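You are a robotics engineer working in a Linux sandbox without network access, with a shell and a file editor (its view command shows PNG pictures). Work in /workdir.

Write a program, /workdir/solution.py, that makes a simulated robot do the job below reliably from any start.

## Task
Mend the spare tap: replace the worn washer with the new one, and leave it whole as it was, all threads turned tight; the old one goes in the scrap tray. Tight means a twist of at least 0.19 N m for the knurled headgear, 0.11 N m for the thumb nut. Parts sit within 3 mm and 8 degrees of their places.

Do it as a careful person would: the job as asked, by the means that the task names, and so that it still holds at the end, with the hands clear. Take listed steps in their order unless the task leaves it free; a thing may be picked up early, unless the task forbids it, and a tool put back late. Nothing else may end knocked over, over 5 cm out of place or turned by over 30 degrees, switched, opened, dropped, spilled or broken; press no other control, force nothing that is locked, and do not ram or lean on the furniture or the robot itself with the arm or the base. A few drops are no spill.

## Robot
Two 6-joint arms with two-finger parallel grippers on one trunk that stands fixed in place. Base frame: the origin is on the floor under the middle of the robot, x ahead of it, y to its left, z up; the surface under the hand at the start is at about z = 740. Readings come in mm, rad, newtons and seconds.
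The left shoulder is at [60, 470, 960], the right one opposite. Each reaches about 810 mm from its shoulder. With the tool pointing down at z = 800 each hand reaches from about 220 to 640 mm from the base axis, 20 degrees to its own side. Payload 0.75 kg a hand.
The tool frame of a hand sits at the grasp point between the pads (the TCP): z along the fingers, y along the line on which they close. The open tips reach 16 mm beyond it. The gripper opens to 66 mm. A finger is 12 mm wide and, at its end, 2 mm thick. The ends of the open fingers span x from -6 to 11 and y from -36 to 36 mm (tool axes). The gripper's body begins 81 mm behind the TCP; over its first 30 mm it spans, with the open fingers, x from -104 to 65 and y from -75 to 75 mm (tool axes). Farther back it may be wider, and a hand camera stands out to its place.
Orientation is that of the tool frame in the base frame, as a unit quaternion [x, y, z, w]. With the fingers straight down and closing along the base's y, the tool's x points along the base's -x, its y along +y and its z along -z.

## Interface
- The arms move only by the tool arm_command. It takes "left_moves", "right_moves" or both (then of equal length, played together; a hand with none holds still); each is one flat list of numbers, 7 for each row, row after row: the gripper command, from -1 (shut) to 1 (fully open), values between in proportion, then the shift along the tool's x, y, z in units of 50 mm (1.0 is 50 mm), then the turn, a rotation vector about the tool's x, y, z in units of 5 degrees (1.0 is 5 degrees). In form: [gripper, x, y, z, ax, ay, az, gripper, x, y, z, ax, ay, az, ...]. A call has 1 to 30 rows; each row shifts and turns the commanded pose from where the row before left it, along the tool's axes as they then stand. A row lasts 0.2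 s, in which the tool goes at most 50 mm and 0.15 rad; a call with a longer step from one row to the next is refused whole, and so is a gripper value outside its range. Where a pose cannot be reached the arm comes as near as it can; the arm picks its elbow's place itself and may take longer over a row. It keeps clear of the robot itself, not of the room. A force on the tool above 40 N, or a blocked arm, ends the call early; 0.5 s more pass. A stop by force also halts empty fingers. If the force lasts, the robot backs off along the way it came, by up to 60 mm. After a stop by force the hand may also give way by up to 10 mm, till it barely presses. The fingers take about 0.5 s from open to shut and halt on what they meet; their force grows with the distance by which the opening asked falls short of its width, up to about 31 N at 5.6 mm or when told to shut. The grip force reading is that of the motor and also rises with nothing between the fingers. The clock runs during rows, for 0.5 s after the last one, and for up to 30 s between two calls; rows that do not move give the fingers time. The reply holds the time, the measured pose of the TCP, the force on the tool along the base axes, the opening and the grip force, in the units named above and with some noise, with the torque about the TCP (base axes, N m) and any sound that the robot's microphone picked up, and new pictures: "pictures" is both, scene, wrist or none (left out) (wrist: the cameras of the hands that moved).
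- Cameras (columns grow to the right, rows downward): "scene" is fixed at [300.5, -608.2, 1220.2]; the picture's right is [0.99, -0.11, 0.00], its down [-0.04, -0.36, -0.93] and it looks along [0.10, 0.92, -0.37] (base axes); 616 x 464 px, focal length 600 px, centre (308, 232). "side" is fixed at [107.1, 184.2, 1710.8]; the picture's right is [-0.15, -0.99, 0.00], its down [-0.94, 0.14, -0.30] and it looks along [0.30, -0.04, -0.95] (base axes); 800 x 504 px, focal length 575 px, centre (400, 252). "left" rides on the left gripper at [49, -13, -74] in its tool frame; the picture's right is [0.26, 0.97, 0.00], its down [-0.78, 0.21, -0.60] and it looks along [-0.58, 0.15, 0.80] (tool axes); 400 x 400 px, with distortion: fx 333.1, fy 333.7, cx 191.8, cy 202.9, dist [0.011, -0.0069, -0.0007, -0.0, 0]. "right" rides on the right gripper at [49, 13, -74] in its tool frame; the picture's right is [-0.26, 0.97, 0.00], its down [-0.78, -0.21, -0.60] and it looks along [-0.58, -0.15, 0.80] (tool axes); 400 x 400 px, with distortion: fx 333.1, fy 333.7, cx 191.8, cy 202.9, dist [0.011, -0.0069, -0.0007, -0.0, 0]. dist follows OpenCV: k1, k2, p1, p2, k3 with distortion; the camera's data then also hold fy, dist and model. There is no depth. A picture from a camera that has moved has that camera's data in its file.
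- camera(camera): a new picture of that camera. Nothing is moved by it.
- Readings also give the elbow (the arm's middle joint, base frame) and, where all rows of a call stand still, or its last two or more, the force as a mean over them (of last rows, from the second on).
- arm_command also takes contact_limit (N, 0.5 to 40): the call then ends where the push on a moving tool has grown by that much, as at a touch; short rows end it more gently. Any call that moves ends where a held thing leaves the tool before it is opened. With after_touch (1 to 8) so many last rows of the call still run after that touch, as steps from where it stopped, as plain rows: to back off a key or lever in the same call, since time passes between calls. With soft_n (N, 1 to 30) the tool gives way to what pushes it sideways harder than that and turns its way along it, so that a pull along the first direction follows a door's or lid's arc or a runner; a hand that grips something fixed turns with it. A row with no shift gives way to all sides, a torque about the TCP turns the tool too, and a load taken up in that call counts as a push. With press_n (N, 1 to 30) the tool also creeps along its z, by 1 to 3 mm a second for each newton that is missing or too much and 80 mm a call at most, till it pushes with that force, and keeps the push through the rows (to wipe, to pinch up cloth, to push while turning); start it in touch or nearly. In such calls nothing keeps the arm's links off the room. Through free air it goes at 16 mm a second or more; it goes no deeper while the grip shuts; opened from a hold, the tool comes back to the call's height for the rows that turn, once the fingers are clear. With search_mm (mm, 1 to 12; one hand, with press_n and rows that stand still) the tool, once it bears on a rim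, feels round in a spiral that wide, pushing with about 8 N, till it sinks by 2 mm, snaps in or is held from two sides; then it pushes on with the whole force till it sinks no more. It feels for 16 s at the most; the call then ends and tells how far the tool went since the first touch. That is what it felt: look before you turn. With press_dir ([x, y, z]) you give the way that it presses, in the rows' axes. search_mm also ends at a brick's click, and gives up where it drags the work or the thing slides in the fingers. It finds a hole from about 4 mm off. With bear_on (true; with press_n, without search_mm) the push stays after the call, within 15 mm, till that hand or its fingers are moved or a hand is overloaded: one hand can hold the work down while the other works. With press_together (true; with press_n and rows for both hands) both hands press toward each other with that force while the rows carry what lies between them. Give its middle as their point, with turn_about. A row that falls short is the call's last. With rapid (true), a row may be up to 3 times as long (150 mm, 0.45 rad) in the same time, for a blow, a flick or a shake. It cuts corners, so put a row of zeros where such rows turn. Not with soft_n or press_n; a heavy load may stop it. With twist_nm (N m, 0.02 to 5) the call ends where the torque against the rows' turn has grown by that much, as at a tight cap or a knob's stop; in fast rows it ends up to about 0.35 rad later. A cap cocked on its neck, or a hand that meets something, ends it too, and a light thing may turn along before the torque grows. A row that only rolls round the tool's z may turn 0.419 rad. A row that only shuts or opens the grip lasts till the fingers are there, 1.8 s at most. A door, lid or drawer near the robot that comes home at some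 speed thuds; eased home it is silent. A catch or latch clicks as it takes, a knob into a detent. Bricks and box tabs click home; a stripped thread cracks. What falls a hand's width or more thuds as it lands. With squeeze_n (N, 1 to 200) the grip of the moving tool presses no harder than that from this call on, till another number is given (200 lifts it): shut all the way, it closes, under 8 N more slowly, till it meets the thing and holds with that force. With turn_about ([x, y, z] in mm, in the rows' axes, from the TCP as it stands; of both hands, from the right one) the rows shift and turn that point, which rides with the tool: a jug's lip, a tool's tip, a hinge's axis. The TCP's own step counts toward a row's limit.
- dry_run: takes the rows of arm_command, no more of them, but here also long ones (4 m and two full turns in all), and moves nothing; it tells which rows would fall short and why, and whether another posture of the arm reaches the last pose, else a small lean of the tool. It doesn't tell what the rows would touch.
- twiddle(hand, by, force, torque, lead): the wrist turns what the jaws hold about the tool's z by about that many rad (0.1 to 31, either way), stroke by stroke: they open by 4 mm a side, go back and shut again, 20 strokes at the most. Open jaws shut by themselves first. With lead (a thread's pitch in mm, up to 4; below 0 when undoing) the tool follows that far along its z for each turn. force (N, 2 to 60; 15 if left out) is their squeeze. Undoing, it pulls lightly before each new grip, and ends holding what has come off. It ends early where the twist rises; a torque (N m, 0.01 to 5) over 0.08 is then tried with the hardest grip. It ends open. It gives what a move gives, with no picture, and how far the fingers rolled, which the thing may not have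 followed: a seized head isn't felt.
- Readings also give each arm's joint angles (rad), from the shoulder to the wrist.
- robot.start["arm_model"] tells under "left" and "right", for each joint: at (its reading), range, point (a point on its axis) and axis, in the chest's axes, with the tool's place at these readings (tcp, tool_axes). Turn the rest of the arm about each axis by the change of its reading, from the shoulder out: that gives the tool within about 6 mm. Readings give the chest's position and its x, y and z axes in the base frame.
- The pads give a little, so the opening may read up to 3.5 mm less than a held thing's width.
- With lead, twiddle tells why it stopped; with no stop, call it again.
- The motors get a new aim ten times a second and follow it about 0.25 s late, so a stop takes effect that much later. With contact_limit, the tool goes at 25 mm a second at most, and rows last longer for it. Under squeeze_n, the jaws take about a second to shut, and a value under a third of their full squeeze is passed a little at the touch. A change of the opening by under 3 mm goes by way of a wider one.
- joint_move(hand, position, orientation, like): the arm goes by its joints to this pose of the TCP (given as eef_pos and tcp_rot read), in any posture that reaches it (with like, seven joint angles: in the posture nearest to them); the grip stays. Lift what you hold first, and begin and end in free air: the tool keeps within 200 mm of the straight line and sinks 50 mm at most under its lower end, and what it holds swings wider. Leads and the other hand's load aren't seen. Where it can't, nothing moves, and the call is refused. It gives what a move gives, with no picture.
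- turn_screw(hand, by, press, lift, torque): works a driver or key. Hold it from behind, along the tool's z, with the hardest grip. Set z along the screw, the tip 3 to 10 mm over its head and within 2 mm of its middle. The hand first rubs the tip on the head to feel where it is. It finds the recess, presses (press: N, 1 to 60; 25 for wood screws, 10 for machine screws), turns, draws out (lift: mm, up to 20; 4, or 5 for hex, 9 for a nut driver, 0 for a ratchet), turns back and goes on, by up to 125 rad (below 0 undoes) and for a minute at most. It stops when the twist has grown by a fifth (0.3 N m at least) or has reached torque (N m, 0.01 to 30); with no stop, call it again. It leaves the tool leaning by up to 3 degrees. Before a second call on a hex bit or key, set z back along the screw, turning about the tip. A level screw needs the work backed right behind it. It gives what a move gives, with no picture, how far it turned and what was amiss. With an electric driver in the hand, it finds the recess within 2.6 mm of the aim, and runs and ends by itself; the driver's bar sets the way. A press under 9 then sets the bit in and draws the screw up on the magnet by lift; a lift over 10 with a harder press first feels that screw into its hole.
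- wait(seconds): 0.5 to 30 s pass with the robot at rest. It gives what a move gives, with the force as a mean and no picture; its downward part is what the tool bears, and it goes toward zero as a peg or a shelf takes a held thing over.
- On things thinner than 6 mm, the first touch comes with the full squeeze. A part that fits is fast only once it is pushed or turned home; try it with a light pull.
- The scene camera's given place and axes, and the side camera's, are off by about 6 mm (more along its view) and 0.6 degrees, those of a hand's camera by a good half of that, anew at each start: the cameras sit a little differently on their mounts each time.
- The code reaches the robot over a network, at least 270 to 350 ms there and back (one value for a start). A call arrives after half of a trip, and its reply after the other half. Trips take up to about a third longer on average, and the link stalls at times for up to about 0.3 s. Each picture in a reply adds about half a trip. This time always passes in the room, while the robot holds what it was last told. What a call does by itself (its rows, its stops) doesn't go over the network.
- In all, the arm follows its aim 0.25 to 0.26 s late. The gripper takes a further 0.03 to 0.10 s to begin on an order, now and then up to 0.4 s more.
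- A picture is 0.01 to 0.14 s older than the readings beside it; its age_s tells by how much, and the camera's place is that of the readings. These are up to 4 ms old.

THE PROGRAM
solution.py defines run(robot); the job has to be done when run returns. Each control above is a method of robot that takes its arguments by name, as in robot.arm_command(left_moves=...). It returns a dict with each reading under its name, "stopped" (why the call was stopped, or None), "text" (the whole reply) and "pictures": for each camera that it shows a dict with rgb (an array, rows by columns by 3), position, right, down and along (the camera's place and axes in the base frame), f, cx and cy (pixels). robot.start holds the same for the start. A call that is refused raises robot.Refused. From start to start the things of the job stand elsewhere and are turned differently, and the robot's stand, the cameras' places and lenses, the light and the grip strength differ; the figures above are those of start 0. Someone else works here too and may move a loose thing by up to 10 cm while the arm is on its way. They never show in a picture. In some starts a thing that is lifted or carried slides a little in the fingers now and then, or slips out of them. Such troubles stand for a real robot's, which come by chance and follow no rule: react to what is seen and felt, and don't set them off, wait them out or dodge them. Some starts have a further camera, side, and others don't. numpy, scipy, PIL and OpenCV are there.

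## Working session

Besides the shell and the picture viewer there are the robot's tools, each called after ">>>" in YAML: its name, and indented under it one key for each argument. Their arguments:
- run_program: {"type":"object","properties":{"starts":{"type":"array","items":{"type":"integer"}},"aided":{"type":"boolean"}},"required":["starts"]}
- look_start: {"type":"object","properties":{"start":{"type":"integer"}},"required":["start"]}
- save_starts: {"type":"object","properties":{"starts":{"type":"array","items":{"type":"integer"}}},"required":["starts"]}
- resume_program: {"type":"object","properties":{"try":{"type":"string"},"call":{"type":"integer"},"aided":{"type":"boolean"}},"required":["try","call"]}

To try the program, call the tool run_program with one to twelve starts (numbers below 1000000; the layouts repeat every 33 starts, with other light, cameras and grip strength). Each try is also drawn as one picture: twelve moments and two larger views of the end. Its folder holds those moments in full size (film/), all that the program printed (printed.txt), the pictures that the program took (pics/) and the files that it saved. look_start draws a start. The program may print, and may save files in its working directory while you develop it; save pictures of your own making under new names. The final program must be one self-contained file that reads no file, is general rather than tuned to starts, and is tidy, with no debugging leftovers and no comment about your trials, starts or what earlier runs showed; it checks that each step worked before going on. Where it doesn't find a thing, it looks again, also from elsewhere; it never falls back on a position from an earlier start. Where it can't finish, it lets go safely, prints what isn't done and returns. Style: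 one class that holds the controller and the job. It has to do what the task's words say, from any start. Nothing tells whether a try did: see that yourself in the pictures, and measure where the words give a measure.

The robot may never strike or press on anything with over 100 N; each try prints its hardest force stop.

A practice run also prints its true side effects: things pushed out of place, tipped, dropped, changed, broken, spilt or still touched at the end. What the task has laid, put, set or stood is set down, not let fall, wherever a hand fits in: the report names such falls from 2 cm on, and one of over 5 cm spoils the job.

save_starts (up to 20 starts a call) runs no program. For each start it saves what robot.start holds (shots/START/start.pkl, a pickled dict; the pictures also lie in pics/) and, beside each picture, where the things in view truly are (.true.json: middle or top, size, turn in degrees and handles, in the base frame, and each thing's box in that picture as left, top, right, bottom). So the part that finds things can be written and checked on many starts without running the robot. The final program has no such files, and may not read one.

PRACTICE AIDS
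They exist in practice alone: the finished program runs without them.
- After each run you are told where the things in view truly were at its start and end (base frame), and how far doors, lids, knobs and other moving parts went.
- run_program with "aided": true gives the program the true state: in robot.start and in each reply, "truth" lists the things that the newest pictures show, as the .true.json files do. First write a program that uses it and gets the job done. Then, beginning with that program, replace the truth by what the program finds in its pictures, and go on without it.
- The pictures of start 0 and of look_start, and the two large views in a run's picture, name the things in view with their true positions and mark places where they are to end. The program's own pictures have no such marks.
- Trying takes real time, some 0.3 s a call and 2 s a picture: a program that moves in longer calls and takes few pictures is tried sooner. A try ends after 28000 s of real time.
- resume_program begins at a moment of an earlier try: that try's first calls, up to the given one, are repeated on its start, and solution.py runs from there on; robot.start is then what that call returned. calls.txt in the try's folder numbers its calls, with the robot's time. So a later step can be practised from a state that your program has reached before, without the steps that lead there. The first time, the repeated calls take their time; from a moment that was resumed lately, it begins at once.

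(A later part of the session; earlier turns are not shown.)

View /workdir/tmp/b.png

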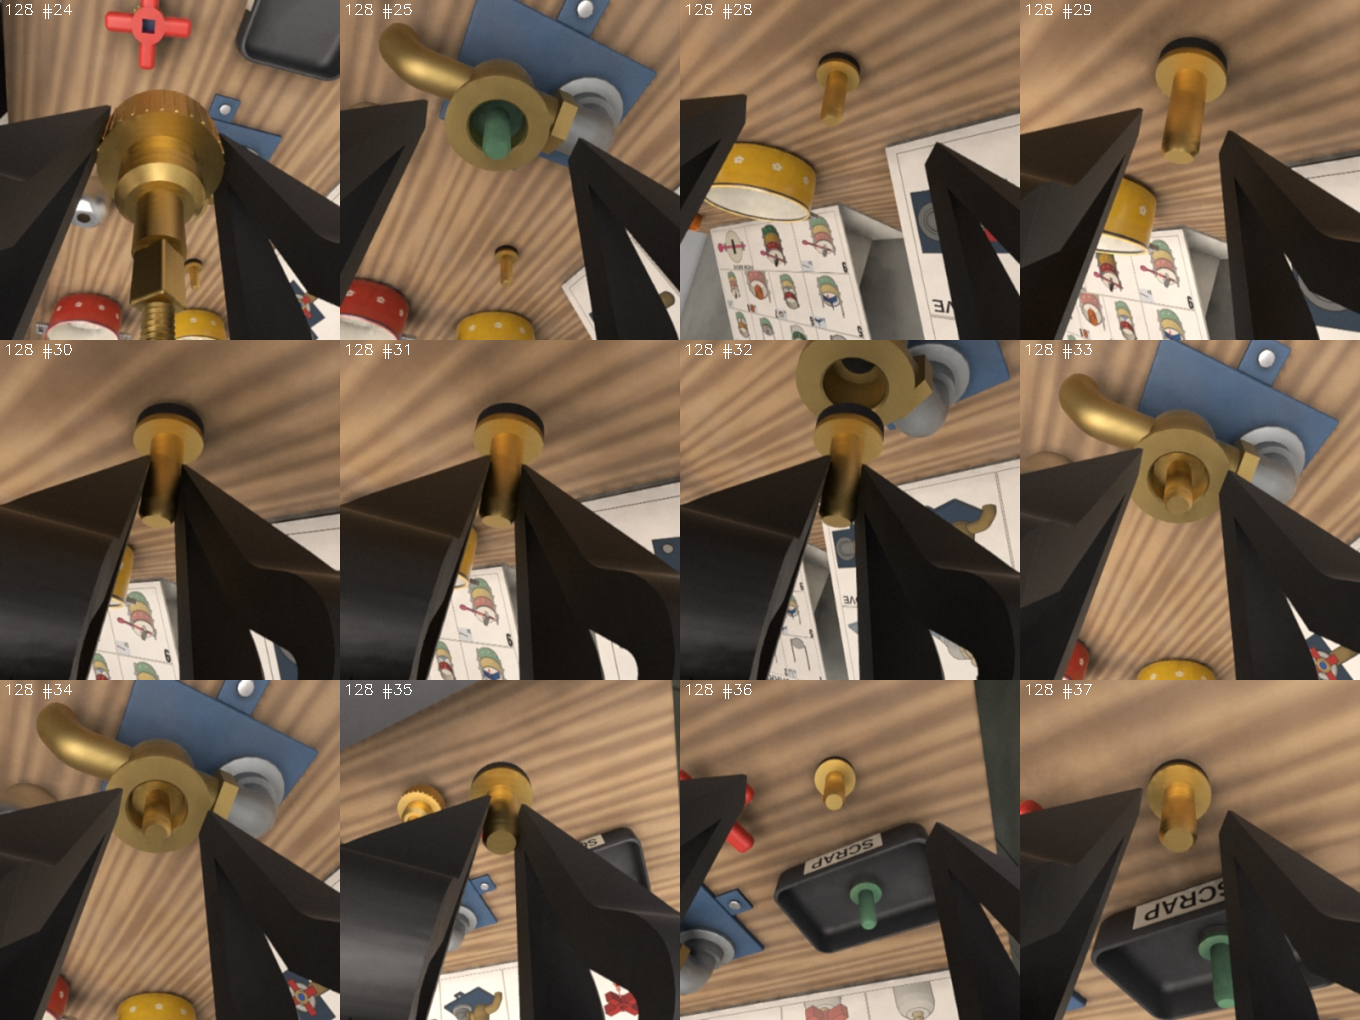

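View /workdir/tmp/a.png

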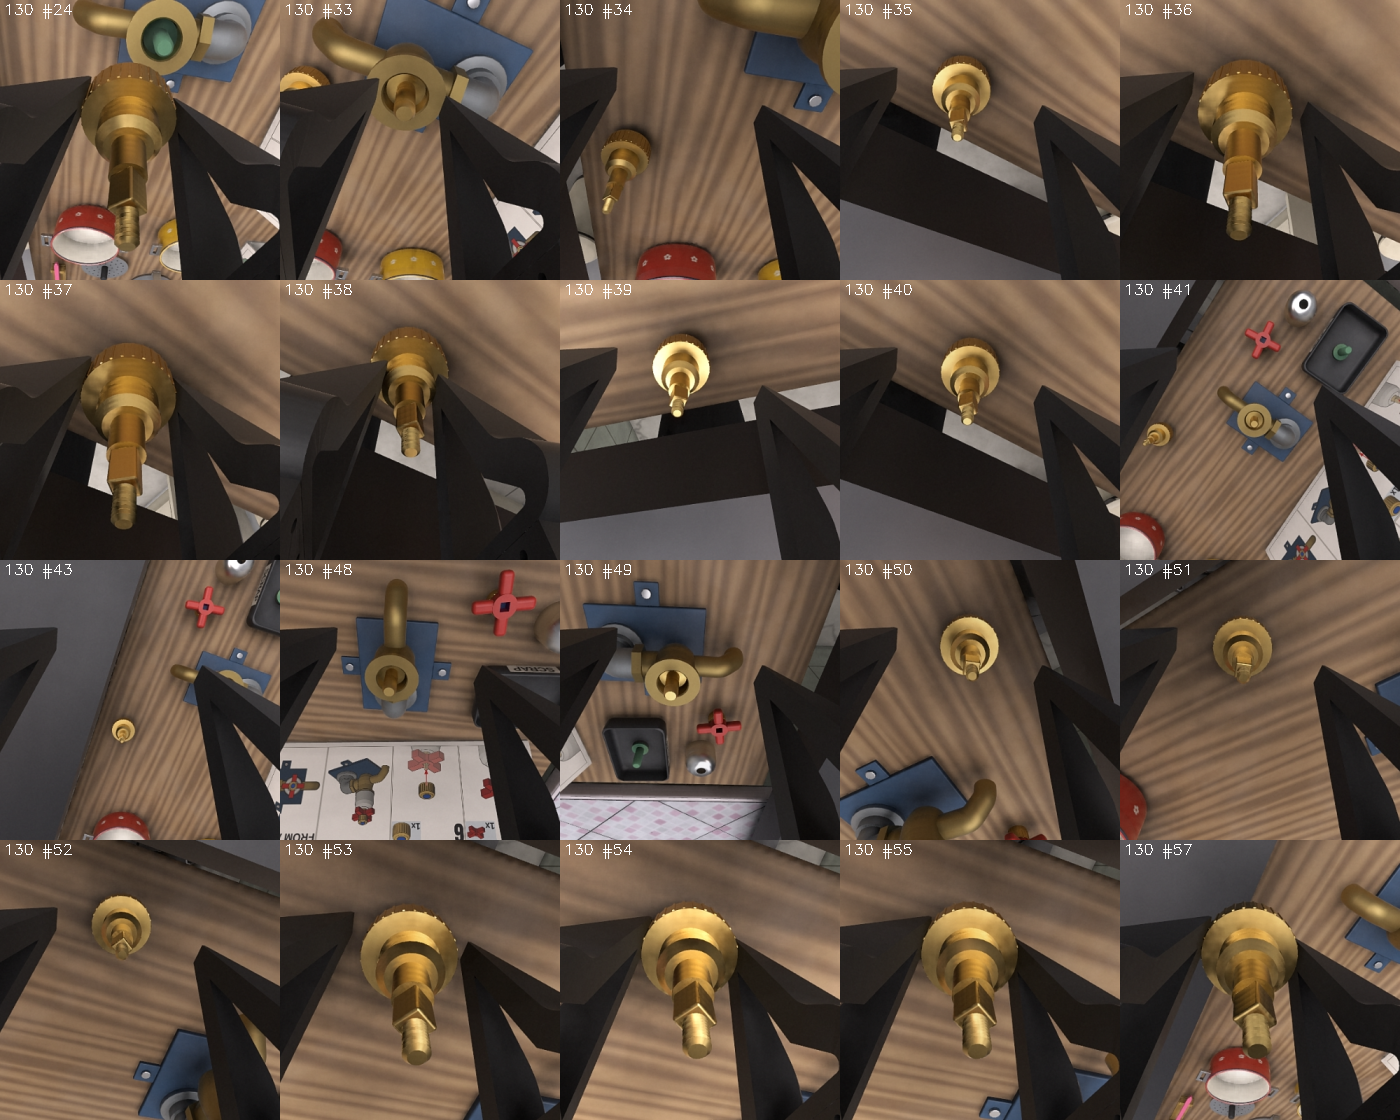

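```bash
cd /workdir && cat dev/dbg2.py; sed -n 279,345p runs/070_start130/calls.txt | tr '\n' ';'
```

```text
import sys, pickle, os, time, traceback, importlib
from job import *
import job, see
np.set_printoptions(precision=2, suppress=True, linewidth=220)
TN={'nut':'thumb nut','handle':'cross handle','bell':'bell cover','headgear':'knurled headgear','worn washer':'worn washer','new washer':'new washer','tray':'scrap tray'}
QUIET={'footprint','vacant','on_bench','ground','pictures','outward','move_above','on_map','chart','settings','top_grasps','side_grasps','wanted_lean','read_arm','forward','inverse','true_tool','tool','tap','on_axis','bearing','joints_for','call','take_in','rows_to','still','play','drive','miss','clear_height','placed','tap_shape','sight_tap','sight_fingers','sweep','grip_is_deep','calibrate','heights','roomiest','rolls','gripping','carrying','facing','persist','look','move','trim','travel'}
def short(a,s=None):
    if isinstance(a,np.ndarray) and a.shape==(4,4):
        o=s.tap()[:3,3] if s is not None and hasattr(s,'tap_guess') else 0
        return f"<{a[:3,3]-o} y{np.degrees(yaw_of(a)):.0f} l{np.degrees(a[:2,2])}>"
    if isinstance(a,SimpleNamespace):
        if hasattr(a,'smooth'): return f'view{getattr(a,"k","")}'
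        return '{'+' '.join(f'{k}={short(v,s)}' for k,v in vars(a).items() if k not in('fit','edges','errors'))+'}'
    if isinstance(a,(float,np.floating)): return f'{a:.2f}'
    if isinstance(a,np.ndarray) and a.size>12: return f'arr{a.shape}'
    return str(a)[:90]
def upgrade(s):
    s.tried_places=[]
    if not hasattr(s,'stood'): s.stood={n:p[:3,3] for n,p in s.places.items()}
    if hasattr(s,'survey'):
        s.upset=set(); s.false_leads=[]; s.tried_grasps=[]; s.bare,s.papered=np.zeros((2,190,140),bool)
        for v in s.survey: Dev.fill(s,v); s.chart(v)
        del s.survey
class Dev(TapMender):
    def __init__(s,robot,state=None):
        s.f=open('log.txt','w'); s.n=0; s.k=0; s.depth=0; s.t0=robot.start.get('truth'); s.tr=s.t0; s.true_tap=None
        for t in s.t0 or []:
            if t['name']=='bell cover': s.true_tap=np.r_[t['centre'][:2],740]
        if state:
            d=pickle.load(open(state,'rb')); s.__dict__.update(d); s.robot=robot; s.depth=0
            upgrade(s)
        else: super().__init__(robot)
        def w2(view,name,pose,*a):
            r=see.refit(view,name,pose,*a)
            if hasattr(view,'k'): s.overlay(view,shape_of(name,pose,view),r,view.pose); s.say('· refit',view.k,short(r,s))
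            return r
        job.refit=w2
        for fn in ('fit_shape',):
            def w(*a,_f=getattr(see,fn),**k):
                r=_f(*a,**k); s.last_fit=(a[1],r,a[4]); 
                if hasattr(a[0],'k'): s.overlay(a[0],a[1],r,a[4])
                return r
            setattr(job,fn,w)
    def fill(s,v):
        v.raw=(v.raw if hasattr(v,'raw') else v.smooth).astype(np.float32); s.wood=getattr(s,'wood',WOOD); s.placed(v)
    def overlay(s,v,shape,r,camera):
        k=2; im=cv2.resize(v.smooth,None,fx=k,fy=k,interpolation=cv2.INTER_CUBIC).clip(0,255).astype(np.uint8); cam=np.linalg.inv(r.pose)@camera
        for h in draw(v,cam,shape)[1].values(): cv2.polylines(im,[np.rint(((project(v,h,cam)+.5)*k-.5)*16).astype(np.int32)],True,(0,255,255),1,cv2.LINE_AA,4)
        if r.fit:
            for p in r.fit.edges[:,3:5]: cv2.circle(im,tuple(np.rint((p+.5)*k-.5).astype(int)),1,(255,0,255),-1)
        cv2.putText(im,f'{v.k} {r.score:.2f}',(5,25),0,0.9,(255,255,255),2); cv2.imwrite(f'o{v.k:03d}.jpg',im[...,::-1])
    def say(s,*a): print(f'[{s.n} {s.now["clock"]:.0f}s]' if hasattr(s,'now') else '','  '*s.depth,*a,file=s.f,flush=True)
    def st(s):
        r=s.now; a=s.arm; sd=a.side
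        return f"{short(s.tool(),s)} j5 {a.joints[5]:.2f} F{np.array(r.get(sd+'_mean force',r[sd+'_wrist_force']))} Mz {a.torque} w {a.width}"
    def call(s,name,**k):
        r=super().call(name,**k); s.n+=1
        if r.get('truth'): s.tr=r['truth']
        ex={a:b for a,b in r.items() if a not in ('text','pictures','truth','clock','taken','chest position','chest axes') and not a.startswith(('left_','right_')) and 'allow a turn' not in a and 'stops so' not in a and b is not None}
        if ex: s.say('!!',name,ex)
        return r
    def drive(s,joints,*a,**k):
        A=s.arm; rec=dict(n=s.n,q0=A.joints.copy(),aim0=A.aim.copy(),goal=joints.copy(),held=s.held,args=(a,k),side=A.side)
        r=super().drive(joints,*a,**k); rec.update(q1=A.joints.copy(),aim1=A.aim.copy(),ok=r)
        with open('drives.pkl','ab') as f: pickle.dump(rec,f)
        return r
    def move(s,pose,*a,**k):
        r=super().move(pose,*a,**k); m=s.miss(pose); s.say('· move',m[:3],np.degrees(m[3:]),s.st()); return r
    def trim(s,pose,*a,**k):
        r=super().trim(pose,*a,**k); m=s.miss(pose); s.say('· trim',m[:3],np.degrees(m[3:]),s.st()); return r
    def true_parts(s):
        if s.true_tap is None: return ''
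        R=turn(UP*(s.bearing(s.tap()[:3,3])-s.bearing(s.true_tap)))[:2,:2]
        return ' | '.join(f"{n} {(R@(np.array(t['centre'][:2])-s.true_tap[:2])).round(1)} z{t['foot_top_z'][0]-740:.1f} y{t['yaw']} t{t['tilt']}" for n in TN for t in s.tr if t['name']==TN[n] and (n==s.held or n==getattr(s,'topic',None)))
    def look(s):
        v=super().look(); s.k+=1; v.k=s.k
        d={k:x for k,x in vars(v).items() if k not in('smooth','maps','blocked')}
        d.update(raw=v.raw.astype(np.float16),wood=s.wood,tool=s.tool(),tap=s.tap(),tr=s.tr,true_tap=s.true_tap,held=s.held,in_hand=s.in_hand,places=dict(s.places),mounted=list(s.mounted))
        pickle.dump(d,open(f'v{s.k:03d}.pkl','wb')); s.say('· look',s.k,s.true_parts()); return v
    def mark(s,name):
        d={k:v for k,v in s.__dict__.items() if k not in('robot','f','recover','last_fit','tap_sights','finger_sights')}
        d['now']={k:v for k,v in s.now.items() if k!='pictures'}
        pickle.dump(d,open(f'state_{s.n}.pkl','wb')); s.say('MARK',name,s.n)
def wrapped(name,f):
    def g(s,*a,**k):
        if name in('take_off','put_on','withdraw'): s.mark(f'{name} {a}')
        if a and isinstance(a[0],str) and a[0] in TN: s.topic=a[0]
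        t=time.process_time(); s.say('>',name,*[short(x,s) for x in a],*[f'{q}={short(x,s)}' for q,x in k.items()]); s.depth+=1
        try:
            r=f(s,*a,**k)
        except Setback as e:
            s.depth-=1; s.say('X',name,e)
            if name in('take_off','put_on') and s.true_tap is not None: s.topic=a[0]; s.look()
            raise
        s.depth-=1
        ex=''
        if name=='close_on':
            ih=s.in_hand; ex=f"in_hand {ih[:3,3]} tilt {np.degrees(ih[:2,2])} part {short(s.tool()@ih,s)} w {s.arm.width} "
        if name=='look_at_load': ex=f'in_hand {s.in_hand[:3,3]}'
        if name=='recentre': ex=f'tap {s.tap()[:2,3]}'
        if name in('study_tap','find_tap','get_bearings'): E=s.arm.errors; ex=f"rms {s.calibrate():.2f} {len(s.tap_sights)} {len(s.finger_sights)} {np.degrees(E[:5])} {E[5:9]} {np.degrees(E[9:12])} tap {s.tap()[:2,3]} {np.degrees(yaw_of(s.tap())):.1f}"
        if name in('roll','set_grip'): ex=s.st()
        if r is not None or ex: s.say('<',name,'' if r is None else short(r,s),ex)
        return r
    return g
for name,f in list(vars(TapMender).items()):
    if callable(f) and not isinstance(f,staticmethod) and not name.startswith('_') and name not in QUIET: setattr(Dev,name,wrapped(name,f))
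def run(robot,state=None):
    e=Dev(robot,state)
    try: e.mend()
    except Exception: e.say(traceback.format_exc()); print(traceback.format_exc()[-600:])
    print('calls',e.n,'looks',e.k,'clock',e.now['clock'])
def go_on(robot,state,steps,upset=()):
    e=Dev(robot,'/workdir/runs/'+state); e.upset|=set(upset)
    try:
        for f,n in steps: e.persist(getattr(e,f),n)
    except Exception: e.say(traceback.format_exc()); print(traceback.format_exc()[-300:])
    print('calls',e.n,'looks',e.k,'clock',e.now['clock'])
279 615.6 s camera;280 617.8 s arm_command;281 619.8 s arm_command;282 621.6 s arm_command;283 623.4 s arm_command;284 626.0 s arm_command;285 627.4 s arm_command;286 629.3 s arm_command;287 632.1 s arm_command;288 634.1 s arm_command;289 634.4 s camera;290 636.2 s arm_command;291 638.2 s arm_command;292 640.0 s arm_command;293 641.9 s arm_command;294 644.7 s arm_command;295 645.9 s arm_command;296 647.7 s arm_command;297 653.5 s arm_command;298 653.8 s camera;299 656.5 s arm_command;300 656.8 s camera;301 660.1 s arm_command;302 660.4 s camera;303 663.1 s arm_command;304 663.4 s camera;305 667.4 s arm_command;306 667.7 s camera;307 675.3 s arm_command;308 676.3 s arm_command;309 676.7 s camera;310 682.4 s arm_command;311 682.7 s camera;312 687.8 s arm_command;313 688.1 s camera;314 693.8 s arm_command;315 694.2 s camera;316 697.8 s arm_command;317 699.9 s arm_command;318 700.2 s camera;319 702.4 s arm_command;320 704.2 s arm_command;321 706.0 s arm_command;322 707.6 s arm_command;323 710.2 s arm_command;324 711.7 s arm_command;325 713.6 s arm_command;326 718.8 s arm_command;327 720.8 s arm_command;328 721.1 s camera;329 723.1 s arm_command;330 724.9 s arm_command;331 726.7 s arm_command;332 728.6 s arm_command;333 730.4 s arm_command;334 733.2 s arm_command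;335 734.6 s arm_command;336 736.5 s arm_command;337 740.1 s arm_command;338 742.1 s arm_command;339 742.5 s camera;340 744.4 s arm_command;341 746.2 s arm_command;342 748.8 s arm_command;343 749.1 s camera;344 751.2 s arm_command;345 753.1 s arm_command;
```

```bash
cd /workdir && printf "import sys; sys.path.insert(0,'/workdir/dev')\nfrom dbg2 import run\n" > solution.py
```

```text
(no output)
```

>>> run_program:
  starts: [128,130,125,131,134,132]
  aided: true

```text
start 128: the program ran to its end; ended at 1093 s after 503 calls; force stops 0; side effects: none; picture: runs/071_start128/film.png
truly, at the start (base frame, mm): new washer middle [416.0, -70.0, 759.0], turned 84.0 degrees; bell cover middle [336.0, 100.0, 838.0], turned -90.0 degrees; cross handle middle [336.0, 100.0, 870.0], turned -90.0 degrees; thumb nut middle [336.0, 100.0, 885.0], turned -90.0 degrees; scrap top [391.0, 265.0, 744.0], turned -88.0 degrees; scrap tray middle [391.0, 265.0, 753.0], turned -88.0 degrees; tap leaflet middle [614.0, 103.0, 873.0], turned -95.0 degrees; red tin middle [291.0, -235.0, 763.0], turned 0.0 degrees; yellow tin middle [471.0, -235.0, 763.0], turned 0.0 degrees
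truly, at the end (base frame, mm): new washer middle [337.0, 100.0, 817.0], turned 88.0 degrees; bell cover middle [336.0, 100.0, 838.0], turned -89.0 degrees; cross handle middle [336.0, 100.0, 870.0], turned -88.0 degrees; thumb nut middle [336.0, 100.0, 885.0], turned 59.0 degrees; worn washer middle [392.0, 265.0, 763.0], turned -69.0 degrees; scrap top [391.0, 265.0, 744.0], turned -88.0 degrees; scrap tray middle [391.0, 265.0, 753.0], turned -88.0 degrees; long spoon middle [234.0, -451.0, 757.0], turned -90.0 degrees; spoon rest middle [234.0, -448.0, 748.0], turned -90.0 degrees; rice rack middle [331.0, -375.0, 755.0], turned -90.0 degrees; divider middle [341.0, -541.0, 755.0], turned -30.0 degrees; red tin middle [291.0, -235.0, 763.0], turned 0.0 degrees; tiffin frame middle [446.0, -450.0, 820.0], turned -90.0 degrees; tap leaflet middle [614.0, 103.0, 873.0], turned -95.0 degrees; yellow tin middle [471.0, -235.0, 763.0], turned 0.0 degrees
The tap is mended.
calls 503 looks 60 clock 1092.8

start 130: the program ran to its end; ended at 1127 s after 509 calls; force stops 10, the hardest at 62 N; side effects: none; picture: runs/071_start130/film.png
truly, at the start (base frame, mm): new washer middle [422.0, -42.0, 759.0], turned 52.0 degrees; bell cover middle [336.0, 100.0, 838.0], turned -90.0 degrees; cross handle middle [336.0, 100.0, 870.0], turned -90.0 degrees; thumb nut middle [336.0, 100.0, 885.0], turned -90.0 degrees; scrap top [391.0, 265.0, 744.0], turned -88.0 degrees; tap leaflet middle [590.0, 105.0, 873.0], turned -85.0 degrees; red tin middle [291.0, -235.0, 763.0], turned 0.0 degrees; yellow tin middle [471.0, -235.0, 763.0], turned 0.0 degrees; scrap tray middle [391.0, 265.0, 753.0], turned -88.0 degrees; rice rack middle [331.0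, -375.0, 755.0], turned -90.0 degrees
truly, at the end (base frame, mm): new washer middle [422.0, -42.0, 759.0], turned 52.0 degrees; bell cover middle [301.0, 279.0, 760.0], turned -89.0 degrees; cross handle middle [281.0, 203.0, 762.0], turned 8.0 degrees; knurled headgear middle [348.0, 66.0, 760.0], turned 92.0 degrees; thumb nut middle [282.0, 203.0, 748.0], turned 7.0 degrees; worn washer middle [336.0, 100.0, 817.0], turned -90.0 degrees; scrap top [391.0, 265.0, 744.0], turned -88.0 degrees; scrap tray middle [391.0, 265.0, 753.0], turned -88.0 degrees; long spoon middle [234.0, -451.0, 757.0], turned -90.0 degrees; spoon rest middle [234.0, -448.0, 748.0], turned -90.0 degrees; rice rack middle [331.0, -375.0, 755.0], turned -90.0 degrees; divider middle [341.0, -541.0, 755.0], turned -30.0 degrees; red tin middle [291.0, -235.0, 763.0], turned 0.0 degrees; tap leaflet middle [590.0, 105.0, 873.0], turned -85.0 degrees; tiffin frame middle [446.0, -450.0, 820.0], turned -90.0 degrees; yellow tin middle [471.0, -235.0, 763.0], turned 0.0 degrees
Setback: the headgear slipped in the fingers.
Setback: the arm was stopped on its way.
Setback: the arm was stopped on its way.
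Setback: the arm was stopped on its way.
Setback: the arm was stopped on its way.
Setback: the arm was stopped on its way.
Setback: the arm was stopped on its way.
Setback: the arm was stopped on its way.
Setback: the arm was stopped on its way.
Setback: the arm was stopped on its way.
Setback: the arm was stopped on its way.
Setback: the headgear is nowhere to be seen.
Setback: the headgear is nowhere to be seen.
Setback: the headgear is nowhere to be seen.
Stopped because a step keeps failing. Not done: taking off the headgear, taking off the worn washer, fitting the new washer, fitting the headgear, fitting the bell, fitting the handle, fitting the nut.
calls 509 looks 143 clock 1126.7

start 125: the program ran to its end; ended at 1086 s after 508 calls; force stops 0; side effects: none; picture: runs/071_start125/film.png
truly, at the start (base frame, mm): new washer middle [243.0, 37.0, 759.0], turned 97.0 degrees; bell cover middle [336.0, 200.0, 838.0], turned -90.0 degrees; cross handle middle [336.0, 200.0, 870.0], turned -90.0 degrees; thumb nut middle [336.0, 200.0, 885.0], turned -90.0 degrees; scrap top [391.0, 365.0, 744.0], turned -88.0 degrees; divider middle [341.0, -441.0, 755.0], turned -30.0 degrees; tiffin frame middle [446.0, -350.0, 820.0], turned -90.0 degrees; sauce cup middle [511.0, -475.0, 754.0], turned -90.0 degrees; long spoon middle [234.0, -351.0, 757.0], turned -90.0 degrees; spoon rest middle [234.0, -348.0, 748.0], turned -90.0 degrees; rice rack middle [331.0, -275.0, 755.0], turned -90.0 degrees; tiffin leaflet middle [685.0, -350.0, 873.0], turned -90.0 degrees; scrap tray middle [391.0, 365.0, 753.0], turned -88.0 degrees; yellow tin middle [471.0, -135.0, 763.0], turned 0.0 degrees; red tin middle [291.0, -135.0, 763.0], turned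 0.0 degrees
truly, at the end (base frame, mm): new washer middle [336.0, 199.0, 817.0], turned 121.0 degrees; bell cover middle [337.0, 199.0, 838.0], turned -90.0 degrees; cross handle middle [336.0, 200.0, 870.0], turned -99.0 degrees; thumb nut middle [336.0, 200.0, 885.0], turned 72.0 degrees; scrap top [391.0, 365.0, 744.0], turned -88.0 degrees; scrap tray middle [391.0, 365.0, 753.0], turned -88.0 degrees; long spoon middle [234.0, -351.0, 757.0], turned -90.0 degrees; divider middle [341.0, -441.0, 755.0], turned -30.0 degrees; spoon rest middle [234.0, -348.0, 748.0], turned -90.0 degrees; tap leaflet middle [625.0, 199.0, 873.0], turned -77.0 degrees; rice rack middle [331.0, -275.0, 755.0], turned -90.0 degrees; tiffin frame middle [446.0, -350.0, 820.0], turned -90.0 degrees; red tin middle [291.0, -135.0, 763.0], turned 0.0 degrees; sauce cup middle [511.0, -475.0, 754.0], turned -90.0 degrees
The tap is mended.
calls 508 looks 60 clock 1085.6

start 131: the program ran to its end; ended at 1103 s after 504 calls; force stops 0; side effects: none; picture: runs/071_start131/film.png
truly, at the start (base frame, mm): new washer middle [305.0, -103.0, 759.0], turned 114.0 degrees; bell cover middle [336.0, 100.0, 838.0], turned -90.0 degrees; cross handle middle [336.0, 100.0, 870.0], turned -90.0 degrees; thumb nut middle [336.0, 100.0, 885.0], turned -90.0 degrees; scrap top [391.0, 265.0, 744.0], turned -88.0 degrees; scrap tray middle [391.0, 265.0, 753.0], turned -88.0 degrees; red tin middle [291.0, -235.0, 763.0], turned 0.0 degrees; tap leaflet middle [632.0, 125.0, 873.0], turned -83.0 degrees; yellow tin middle [471.0, -235.0, 763.0], turned 0.0 degrees
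truly, at the end (base frame, mm): new washer middle [337.0, 99.0, 817.0], turned 127.0 degrees; bell cover middle [337.0, 100.0, 838.0], turned -89.0 degrees; cross handle middle [336.0, 100.0, 870.0], turned -87.0 degrees; thumb nut middle [336.0, 100.0, 885.0], turned 61.0 degrees; scrap top [391.0, 265.0, 744.0], turned -88.0 degrees; scrap tray middle [391.0, 265.0, 753.0], turned -88.0 degrees; long spoon middle [234.0, -451.0, 757.0], turned -90.0 degrees; spoon rest middle [234.0, -448.0, 748.0], turned -90.0 degrees; rice rack middle [331.0, -375.0, 755.0], turned -90.0 degrees; red tin middle [291.0, -235.0, 763.0], turned 0.0 degrees; divider middle [341.0, -541.0, 755.0], turned -30.0 degrees; tiffin frame middle [446.0, -450.0, 820.0], turned -90.0 degrees; tap leaflet middle [632.0, 125.0, 873.0], turned -83.0 degrees; yellow tin middle [471.0, -235.0, 763.0], turned 0.0 degrees
The tap is mended.
calls 504 looks 60 clock 1103.2

start 134: the program ran to its end; ended at 1086 s after 515 calls; force stops 0; side effects: none; picture: runs/071_start134/film.png
truly, at the start (base frame, mm): new washer middle [243.0, 176.0, 759.0], turned 13.0 degrees; bell cover middle [336.0, 100.0, 838.0], turned -90.0 degrees; cross handle middle [336.0, 100.0, 870.0], turned -90.0 degrees; thumb nut middle [336.0, 100.0, 885.0], turned -90.0 degrees; scrap top [391.0, 265.0, 744.0], turned -88.0 degrees; red tin middle [291.0, -235.0, 763.0], turned 0.0 degrees; scrap tray middle [391.0, 265.0, 753.0], turned -88.0 degrees; yellow tin middle [471.0, -235.0, 763.0], turned 0.0 degrees; tap leaflet middle [671.0, 48.0, 873.0], turned -89.0 degrees
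truly, at the end (base frame, mm): new washer middle [337.0, 99.0, 817.0], turned 18.0 degrees; bell cover middle [337.0, 100.0, 838.0], turned -87.0 degrees; cross handle middle [336.0, 100.0, 870.0], turned -88.0 degrees; thumb nut middle [336.0, 100.0, 885.0], turned 61.0 degrees; worn washer middle [392.0, 264.0, 763.0], turned -69.0 degrees; scrap top [392.0, 264.0, 744.0], turned -88.0 degrees; scrap tray middle [392.0, 264.0, 753.0], turned -88.0 degrees; long spoon middle [234.0, -451.0, 757.0], turned -90.0 degrees; spoon rest middle [234.0, -448.0, 748.0], turned -90.0 degrees; rice rack middle [331.0, -375.0, 755.0], turned -90.0 degrees; divider middle [341.0, -541.0, 755.0], turned -30.0 degrees; red tin middle [291.0, -235.0, 763.0], turned 0.0 degrees; tiffin frame middle [446.0, -450.0, 820.0], turned -90.0 degrees; yellow tin middle [471.0, -235.0, 763.0], turned 0.0 degrees
The tap is mended.
calls 515 looks 65 clock 1085.5

start 132: the program ran to its end; ended at 1097 s after 502 calls; force stops 0; side effects: none; picture: runs/071_start132/film.png
truly, at the start (base frame, mm): new washer middle [319.0, 146.0, 759.0], turned -176.0 degrees; bell cover middle [436.0, 100.0, 838.0], turned -90.0 degrees; cross handle middle [436.0, 100.0, 870.0], turned -90.0 degrees; thumb nut middle [436.0, 100.0, 885.0], turned -90.0 degrees; scrap top [491.0, 265.0, 744.0], turned -88.0 degrees; red tin middle [391.0, -235.0, 763.0], turned 0.0 degrees; scrap tray middle [491.0, 265.0, 753.0], turned -88.0 degrees
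truly, at the end (base frame, mm): new washer middle [436.0, 99.0, 817.0], turned -169.0 degrees; bell cover middle [437.0, 100.0, 838.0], turned -90.0 degrees; cross handle middle [436.0, 100.0, 870.0], turned -173.0 degrees; thumb nut middle [436.0, 100.0, 885.0], turned 52.0 degrees; scrap top [491.0, 265.0, 744.0], turned -88.0 degrees; scrap tray middle [491.0, 265.0, 753.0], turned -88.0 degrees; long spoon middle [334.0, -451.0, 757.0], turned -90.0 degrees; spoon rest middle [334.0, -448.0, 748.0], turned -90.0 degrees; rice rack middle [431.0, -375.0, 755.0], turned -90.0 degrees; red tin middle [391.0, -235.0, 763.0], turned 0.0 degrees; divider middle [441.0, -541.0, 755.0], turned -30.0 degrees; tiffin frame middle [546.0, -450.0, 820.0], turned -90.0 degrees
The tap is mended.
calls 502 looks 60 clock 1097.0
```

```bash
cd /workdir && cp tmp/solution_070.py solution.py && n=$(grep -n "MARK take_off ('headgear'" runs/071_start130/log.txt | head -1 | cut -d: -f1); grep -n "X \|!!" runs/071_start130/log.txt | cut -c1-330 | head -50; awk -v n=$n 'NR>n' runs/071_start130/log.txt | grep -n "draw_out" | head
```

```text
465:[185 444s]            !! arm_command {'stopped': 'stopped in row 8 (left hand): the held thing left the tool; the commanded pose is now the measured one', 'stopped in row 8 (left hand)': 'the held thing left the tool; the commanded pose is now the measured one'}
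466:[185 444s]          X stand the headgear slipped in the fingers
467:[185 444s]        X stand_on_bench the headgear slipped in the fingers
468:[185 444s]      X set_aside the headgear slipped in the fingers
469:[185 444s]    X take_off the headgear slipped in the fingers
520:[205 485s]        !! arm_command {'stopped': 'stopped in row 6 (left hand): the force on the tool passed its limit at 62 N (the readings are from after the stop); the commanded pose is now the measured one', 'stopped in row 6 (left hand)': 'the force on the tool passed its limit at 62 N (the readings are from after the stop)
521:[205 485s]      X fetch the arm was stopped on its way
522:[205 485s]    X take_off the arm was stopped on its way
549:[215 502s]        !! arm_command {'stopped': 'stopped in row 6 (left hand): the force on the tool passed its limit at 51 N (the readings are from after the stop); the commanded pose is now the measured one', 'stopped in row 6 (left hand)': 'the force on the tool passed its limit at 51 N (the readings are from after the stop)
550:[215 502s]      X fetch the arm was stopped on its way
551:[215 502s]    X take_off the arm was stopped on its way
638:[258 601s]        !! arm_command {'stopped': 'stopped in row 6 (left hand): the force on the tool passed its limit at 59 N (the readings are from after the stop); the commanded pose is now the measured one', 'stopped in row 6 (left hand)': 'the force on the tool passed its limit at 59 N (the readings are from after the stop)
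639:[258 601s]      X fetch the arm was stopped on its way
640:[258 601s]    X take_off the arm was stopped on its way
668:[269 620s]        !! arm_command {'stopped': 'stopped in row 6 (left hand): the force on the tool passed its limit at 48 N (the readings are from after the stop); the commanded pose is now the measured one', 'stopped in row 6 (left hand)': 'the force on the tool passed its limit at 48 N (the readings are from after the stop)
669:[269 620s]      X fetch the arm was stopped on its way
670:[269 620s]    X take_off the arm was stopped on its way
697:[279 637s]        !! arm_command {'stopped': 'stopped in row 6 (left hand): the force on the tool passed its limit at 41 N (the readings are from after the stop); the commanded pose is now the measured one', 'stopped in row 6 (left hand)': 'the force on the tool passed its limit at 41 N (the readings are from after the stop)
698:[279 637s]      X fetch the arm was stopped on its way
699:[279 637s]    X take_off the arm was stopped on its way
725:[288 651s]        !! arm_command {'stopped': 'stopped in row 6 (left hand): the force on the tool passed its limit at 58 N (the readings are from after the stop); the commanded pose is now the measured one', 'stopped in row 6 (left hand)': 'the force on the tool passed its limit at 58 N (the readings are from after the stop)
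726:[288 651s]      X fetch the arm was stopped on its way
727:[288 651s]    X take_off the arm was stopped on its way
832:[341 768s]        !! arm_command {'stopped': 'stopped in row 6 (left hand): the force on the tool passed its limit at 48 N (the readings are from after the stop); the commanded pose is now the measured one', 'left hand out of reach, approached as far as the arm can': "row 5 (row 5: the arm would meet the robot's body; short 
833:[341 768s]      X fetch the arm was stopped on its way
834:[341 768s]    X take_off the arm was stopped on its way
861:[351 789s]        !! arm_command {'stopped': 'stopped in row 6 (left hand): the force on the tool passed its limit at 42 N (the readings are from after the stop); the commanded pose is now the measured one', 'stopped in row 6 (left hand)': 'the force on the tool passed its limit at 42 N (the readings are from after the stop)
862:[351 789s]      X fetch the arm was stopped on its way
863:[351 789s]    X take_off the arm was stopped on its way
889:[360 804s]        !! arm_command {'stopped': 'stopped in row 6 (left hand): the force on the tool passed its limit at 53 N (the readings are from after the stop); the commanded pose is now the measured one', 'stopped in row 6 (left hand)': 'the force on the tool passed its limit at 53 N (the readings are from after the stop)
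890:[360 804s]      X fetch the arm was stopped on its way
891:[360 804s]    X take_off the arm was stopped on its way
919:[371 823s]        !! arm_command {'stopped': 'stopped in row 6 (left hand): the force on the tool passed its limit at 40 N (the readings are from after the stop); the commanded pose is now the measured one', 'stopped in row 6 (left hand)': 'the force on the tool passed its limit at 40 N (the readings are from after the stop)
920:[371 823s]      X fetch the arm was stopped on its way
921:[371 823s]    X take_off the arm was stopped on its way
1009:[415 919s]          X search the headgear is nowhere to be seen
1010:[415 919s]        X approach the headgear is nowhere to be seen
1011:[415 919s]      X fetch the headgear is nowhere to be seen
1012:[415 919s]    X take_off the headgear is nowhere to be seen
1106:[460 1018s]          X search the headgear is nowhere to be seen
1107:[460 1018s]        X approach the headgear is nowhere to be seen
1108:[460 1018s]      X fetch the headgear is nowhere to be seen
1109:[460 1018s]    X take_off the headgear is nowhere to be seen
1203:[505 1116s]          X search the headgear is nowhere to be seen
1204:[505 1116s]        X approach the headgear is nowhere to be seen
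1205:[505 1116s]      X fetch the headgear is nowhere to be seen
1206:[505 1116s]    X take_off the headgear is nowhere to be seen
94:[179 424s]        > draw_out
```

```bash
cd /workdir && for r in 128 125 131 134 132; do echo == $r; grep -n "X \|!!" runs/071_start$r/log.txt | grep -v "twist" | cut -c1-250 | head; grep "look.*headgear\|< square_yaw\|look.*handle\|> offer\|> goes_on\|< goes_on" runs/071_start$r/log.txt | cut -c1-170; done
```

```text
== 128
739:[314 718s]          !! arm_command {'stopped': 'stopped in row 22 (left hand): the torque grew by the amount asked; the commanded pose is now the measured one', 'stopped in row 22 (left hand)': 'the torque grew by the amount asked; the commanded 
1111:[483 1057s]          !! arm_command {'stopped': 'stopped in row 13 (left hand): the torque grew by the amount asked; the commanded pose is now the measured one', 'stopped in row 13 (left hand)': 'the torque grew by the amount asked; the commande
[98 241s]          · look 19 handle [0. 0.] z124.0 y-90.0 t0
[113 273s]              · look 20 nut [-54.1 108. ] z0.0 y-5.0 t0 | handle [-83.   20.9] z182.0 y11.0 t0
[147 349s]          · look 23 headgear [0. 0.] z70.0 y-90.0 t0
[182 434s]              · look 24 headgear [-41.2  96.9] z147.0 y140.0 t0
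[231 528s]      > offer new washer
[235 538s]        > goes_on -0.93 [0. 0. 0.]
[250 566s]        < goes_on True 
[259 585s]          · look 34 headgear [-87.1  52.9] z0.0 y140.0 t0
[265 596s]        · look 35 headgear [-87.1  52.9] z0.0 y140.0 t0
[268 599s]        · look 36 headgear [-87.1  52.9] z0.0 y140.0 t0
[270 602s]          · look 37 headgear [-86.1  52.9] z23.0 y140.0 t0
[270 602s]      > offer headgear
[273 612s]          · look 38 headgear [ 0. -1.] z117.0 y-89.0 t0
[273 612s]        > goes_on 0.72 [0. 0. 0.]
[292 651s]        < goes_on True 
[332 746s]        · look 39 headgear [0. 0.] z70.0 y-89.0 t0
[345 768s]      > offer bell
[349 777s]        > goes_on -0.93 [0. 0. 0.]
[363 804s]        < goes_on True 
[371 818s]        · look 46 handle [-53.1 106.9] z16.0 y11.0 t0
[375 826s]        · look 47 handle [-53.1 106.9] z16.0 y11.0 t0
[379 833s]        · look 48 handle [-53.1 106.9] z16.0 y11.0 t0
[379 833s]      < square_yaw 0.03 
[384 844s]          · look 49 handle [-53.1 106.9] z16.0 y11.0 t0
[389 852s]        · look 50 handle [-53.1 106.9] z16.0 y11.0 t0
[391 854s]        · look 51 handle [-52.1 106.9] z16.0 y11.0 t1
[393 857s]          · look 52 handle [-51.1 104.9] z41.0 y11.0 t0
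[393 857s]      > offer handle
[397 868s]          · look 53 handle [ 0. -1.] z167.0 y-88.0 t0
[397 868s]        > goes_on -1.54 [0. 0. 0.]
[411 895s]        < goes_on True 
[416 904s]        · look 54 handle [0. 0.] z124.0 y-88.0 t0
[431 931s]      > offer nut
[434 940s]        > goes_on 1.69 [0. 0. 0.]
[447 967s]        < goes_on True 
== 125
739:[313 701s]          !! arm_command {'stopped': 'stopped in row 23 (left hand): the torque grew by the amount asked; the commanded pose is now the measured one', 'stopped in row 23 (left hand)': 'the torque grew by the amount asked; the commanded 
1118:[489 1053s]          !! arm_command {'stopped': 'stopped in row 13 (left hand): the torque grew by the amount asked; the commanded pose is now the measured one', 'stopped in row 13 (left hand)': 'the torque grew by the amount asked; the commande
[98 235s]          · look 19 handle [0. 0.] z124.0 y-90.0 t0
[112 263s]              · look 20 nut [-68.2 -90.4] z0.0 y-61.0 t0 | handle [-68.6 -21.3] z179.0 y-134.0 t1
[147 337s]          · look 23 headgear [0. 0.] z70.0 y-90.0 t0
[183 422s]              · look 24 headgear [-110.    49.8] z147.0 y-176.0 t0
[234 520s]      > offer new washer
[238 528s]        > goes_on -0.76 [0. 0. 0.]
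[251 553s]        < goes_on True 
[260 569s]          · look 34 headgear [-27.8  91.5] z0.0 y-177.0 t0
[266 580s]        · look 35 headgear [-27.8  91.5] z0.0 y-177.0 t0
[269 584s]        · look 36 headgear [-27.7  90.5] z0.0 y-177.0 t0
[271 587s]          · look 37 headgear [-26.7  90.5] z24.0 y-177.0 t0
[271 587s]      > offer headgear
[274 595s]          · look 38 headgear [-2.  1.] z115.0 y-88.0 t0
[274 595s]        > goes_on 0.95 [0. 0. 0.]
[292 633s]        < goes_on True 
[330 728s]        · look 39 headgear [0. 0.] z70.0 y-100.0 t0
[345 754s]      > offer bell
[349 763s]        > goes_on -0.76 [0. 0. 0.]
[367 797s]        < goes_on True 
[375 811s]        · look 46 handle [-65.2 -89.3] z16.0 y-134.0 t0
[379 818s]        · look 47 handle [-65.2 -89.3] z16.0 y-134.0 t0
[383 825s]        · look 48 handle [-65.2 -89.3] z16.0 y-134.0 t0
[383 825s]      < square_yaw 1.41 
[388 834s]          · look 49 handle [-65.2 -89.3] z16.0 y-134.0 t0
[393 842s]        · look 50 handle [-65.2 -89.3] z16.0 y-134.0 t0
[399 852s]        · look 51 handle [-65.2 -90.3] z16.0 y-134.0 t1
[401 854s]          · look 52 handle [-66.2 -90.3] z39.0 y-134.0 t1
[401 854s]      > offer handle
[405 863s]          · look 53 handle [ 0. -2.] z168.0 y-100.0 t1
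[405 863s]        > goes_on -0.16 [0. 0. 0.]
[420 892s]        < goes_on True 
[425 902s]        · look 54 handle [0. 0.] z124.0 y-99.0 t0
[439 925s]      > offer nut
[442 934s]        > goes_on 1.86 [0. 0. 0.]
[456 963s]        < goes_on True 
== 131
744:[319 724s]          !! arm_command {'stopped': 'stopped in row 20 (left hand): the torque grew by the amount asked; the commanded pose is now the measured one', 'stopped in row 20 (left hand)': 'the torque grew by the amount asked; the commanded 
1112:[484 1068s]          !! arm_command {'stopped': 'stopped in row 14 (left hand): the torque grew by the amount asked; the commanded pose is now the measured one', 'stopped in row 14 (left hand)': 'the torque grew by the amount asked; the commande
[99 244s]          · look 19 handle [0. 0.] z124.0 y-90.0 t0
[115 278s]              · look 20 nut [-54.1 103.9] z0.0 y-6.0 t0 | handle [-84.   18.9] z180.0 y10.0 t1
[151 361s]          · look 23 headgear [0. 0.] z70.0 y-90.0 t0
[189 448s]              · look 24 headgear [-39.  -8.] z146.0 y137.0 t1
[239 544s]      > offer new washer
[243 554s]        > goes_on -0.93 [0. 0. 0.]
[258 583s]        < goes_on True 
[267 599s]          · look 34 headgear [-79.9 -61.1] z0.0 y138.0 t0
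[272 608s]        · look 35 headgear [-79.9 -61.1] z0.0 y138.0 t0
[276 614s]        · look 36 headgear [-79.9 -61.1] z0.0 y138.0 t0
[278 617s]          · look 37 headgear [-80.9 -61.1] z21.0 y138.0 t0
[278 617s]      > offer headgear
[281 625s]          · look 38 headgear [ 0. -1.] z114.0 y-91.0 t1
[281 625s]        > goes_on 0.96 [0. 0. 0.]
[299 662s]        < goes_on True 
[337 752s]        · look 39 headgear [0. 0.] z70.0 y-86.0 t0
[350 775s]      > offer bell
[354 786s]        > goes_on -0.93 [0. 0. 0.]
[368 813s]        < goes_on True 
[376 827s]        · look 46 handle [-54.1 102.9] z16.0 y10.0 t0
[380 834s]        · look 47 handle [-54.1 102.9] z16.0 y10.0 t0
[384 841s]        · look 48 handle [-54.1 102.9] z16.0 y10.0 t0
[384 841s]      < square_yaw 0.05 
[389 852s]          · look 49 handle [-54.1 102.9] z16.0 y10.0 t0
[393 859s]        · look 50 handle [-54.1 102.9] z16.0 y10.0 t0
[396 863s]        · look 51 handle [-53.1 102.9] z16.0 y10.0 t0
[398 866s]          · look 52 handle [-52.1 101.9] z41.0 y9.0 t1
[398 866s]      > offer handle
[402 878s]          · look 53 handle [ 1. -2.] z165.0 y-87.0 t0
[402 878s]        > goes_on -1.52 [0. 0. 0.]
[413 899s]        < goes_on True 
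[418 907s]        · look 54 handle [0. 0.] z124.0 y-87.0 t0
[432 932s]      > offer nut
[435 942s]        > goes_on 1.69 [0. 0. 0.]
[448 971s]        < goes_on True 
== 134
768:[323 712s]          !! arm_command {'stopped': 'stopped in row 22 (left hand): the torque grew by the amount asked; the commanded pose is now the measured one', 'stopped in row 22 (left hand)': 'the torque grew by the amount asked; the commanded 
1143:[496 1052s]          !! arm_command {'stopped': 'stopped in row 13 (left hand): the torque grew by the amount asked; the commanded pose is now the measured one', 'stopped in row 13 (left hand)': 'the torque grew by the amount asked; the commande
[104 250s]          · look 24 handle [0. 0.] z124.0 y-90.0 t0
[120 283s]              · look 25 nut [-48.3 143.7] z0.0 y-77.0 t0 | handle [-139.1  148.7] z183.0 y-61.0 t1
[157 362s]          · look 28 headgear [0. 0.] z70.0 y-90.0 t0
[194 447s]              · look 29 headgear [-22.3  -8.3] z145.0 y140.0 t1
[245 540s]      > offer new washer
[249 549s]        > goes_on -0.96 [0. 0. 0.]
[262 574s]        < goes_on True 
[271 588s]          · look 39 headgear [-77.6 -49.5] z0.0 y140.0 t0
[276 597s]        · look 40 headgear [-77.6 -49.5] z0.0 y140.0 t0
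[279 601s]        · look 41 headgear [-77.6 -49.5] z0.0 y140.0 t0
[281 604s]          · look 42 headgear [-76.7 -49.5] z22.0 y140.0 t0
[281 604s]      > offer headgear
[284 612s]          · look 43 headgear [-2.   1.1] z113.0 y-90.0 t1
[284 612s]        > goes_on 0.56 [0. 0. 0.]
[303 650s]        < goes_on True 
[342 742s]        · look 44 headgear [0. 0.] z70.0 y-88.0 t0
[356 764s]      > offer bell
[360 773s]        > goes_on -0.96 [0. 0. 0.]
[372 796s]        < goes_on True 
[380 810s]        · look 51 handle [-49.3 143.7] z16.0 y-60.0 t0
[384 818s]        · look 52 handle [-49.3 143.7] z16.0 y-60.0 t0
[388 825s]        · look 53 handle [-49.3 143.7] z16.0 y-60.0 t0
[388 825s]      < square_yaw 0.00 
[393 836s]          · look 54 handle [-49.3 143.7] z16.0 y-60.0 t0
[398 844s]        · look 55 handle [-49.3 143.7] z16.0 y-60.0 t0
[401 848s]        · look 56 handle [-49.3 143.7] z16.0 y-61.0 t0
[403 851s]          · look 57 handle [-49.3 143.7] z43.0 y-60.0 t0
[403 851s]      > offer handle
[407 861s]          · look 58 handle [-0. -1.] z166.0 y-88.0 t0
[407 861s]        > goes_on -1.57 [0. 0. 0.]
[423 891s]        < goes_on True 
[428 899s]        · look 59 handle [0. 0.] z124.0 y-88.0 t0
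[442 922s]      > offer nut
[446 935s]        > goes_on 1.66 [0. 0. 0.]
[463 970s]        < goes_on True 
== 132
735:[311 714s]          !! arm_command {'stopped': 'stopped in row 21 (left hand): the torque grew by the amount asked; the commanded pose is now the measured one', 'stopped in row 21 (left hand)': 'the torque grew by the amount asked; the commanded 
1104:[478 1058s]          !! arm_command {'stopped': 'stopped in row 16 (left hand): the torque grew by the amount asked; the commanded pose is now the measured one', 'stopped in row 16 (left hand)': 'the torque grew by the amount asked; the commande
[96 233s]          · look 19 handle [0. 0.] z124.0 y-90.0 t0
[108 262s]              · look 20 nut [-73.9 123.3] z0.0 y-72.0 t0 | handle [-41.9 179.7] z185.0 y-160.0 t1
[144 347s]          · look 23 headgear [0. 0.] z70.0 y-90.0 t0
[181 438s]              · look 24 headgear [-174.     3.9] z145.0 y-122.0 t1
[232 536s]      > offer new washer
[236 545s]        > goes_on -0.79 [0. 0. 0.]
[250 572s]        < goes_on True 
[259 590s]          · look 34 headgear [-113.6  -31. ] z0.0 y-122.0 t0
[265 600s]        · look 35 headgear [-113.6  -31. ] z0.0 y-122.0 t0
[269 606s]        · look 36 headgear [-113.6  -31. ] z0.0 y-122.0 t0
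[271 608s]          · look 37 headgear [-112.6  -33.1] z23.0 y-122.0 t0
[271 608s]      > offer headgear
[274 615s]          · look 38 headgear [-1.1 -3. ] z119.0 y-88.0 t1
[274 615s]        > goes_on 0.90 [0. 0. 0.]
[294 655s]        < goes_on True 
[328 741s]        · look 39 headgear [0. 0.] z70.0 y-82.0 t0
[341 764s]      > offer bell
[345 775s]        > goes_on -0.79 [0. 0. 0.]
[359 801s]        < goes_on True 
[367 815s]        · look 46 handle [-73.9 124.3] z16.0 y-160.0 t0
[371 822s]        · look 47 handle [-73.9 124.3] z16.0 y-160.0 t0
[375 829s]        · look 48 handle [-73.9 124.3] z16.0 y-160.0 t0
[375 829s]      < square_yaw 0.10 
[380 840s]          · look 49 handle [-73.9 124.3] z16.0 y-160.0 t0
[384 847s]        · look 50 handle [-73.9 124.3] z16.0 y-160.0 t0
[386 849s]        · look 51 handle [-72.9 124.3] z16.0 y-160.0 t1
[388 851s]          · look 52 handle [-71.9 124.2] z42.0 y-160.0 t1
[388 851s]      > offer handle
[392 861s]          · look 53 handle [-0. -1.] z169.0 y-173.0 t1
[392 861s]        > goes_on -1.46 [0. 0. 0.]
[407 890s]        < goes_on True 
[412 898s]        · look 54 handle [0. 0.] z124.0 y-173.0 t0
[425 920s]      > offer nut
[429 933s]        > goes_on 1.82 [0. 0. 0.]
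[445 969s]        < goes_on True 
```

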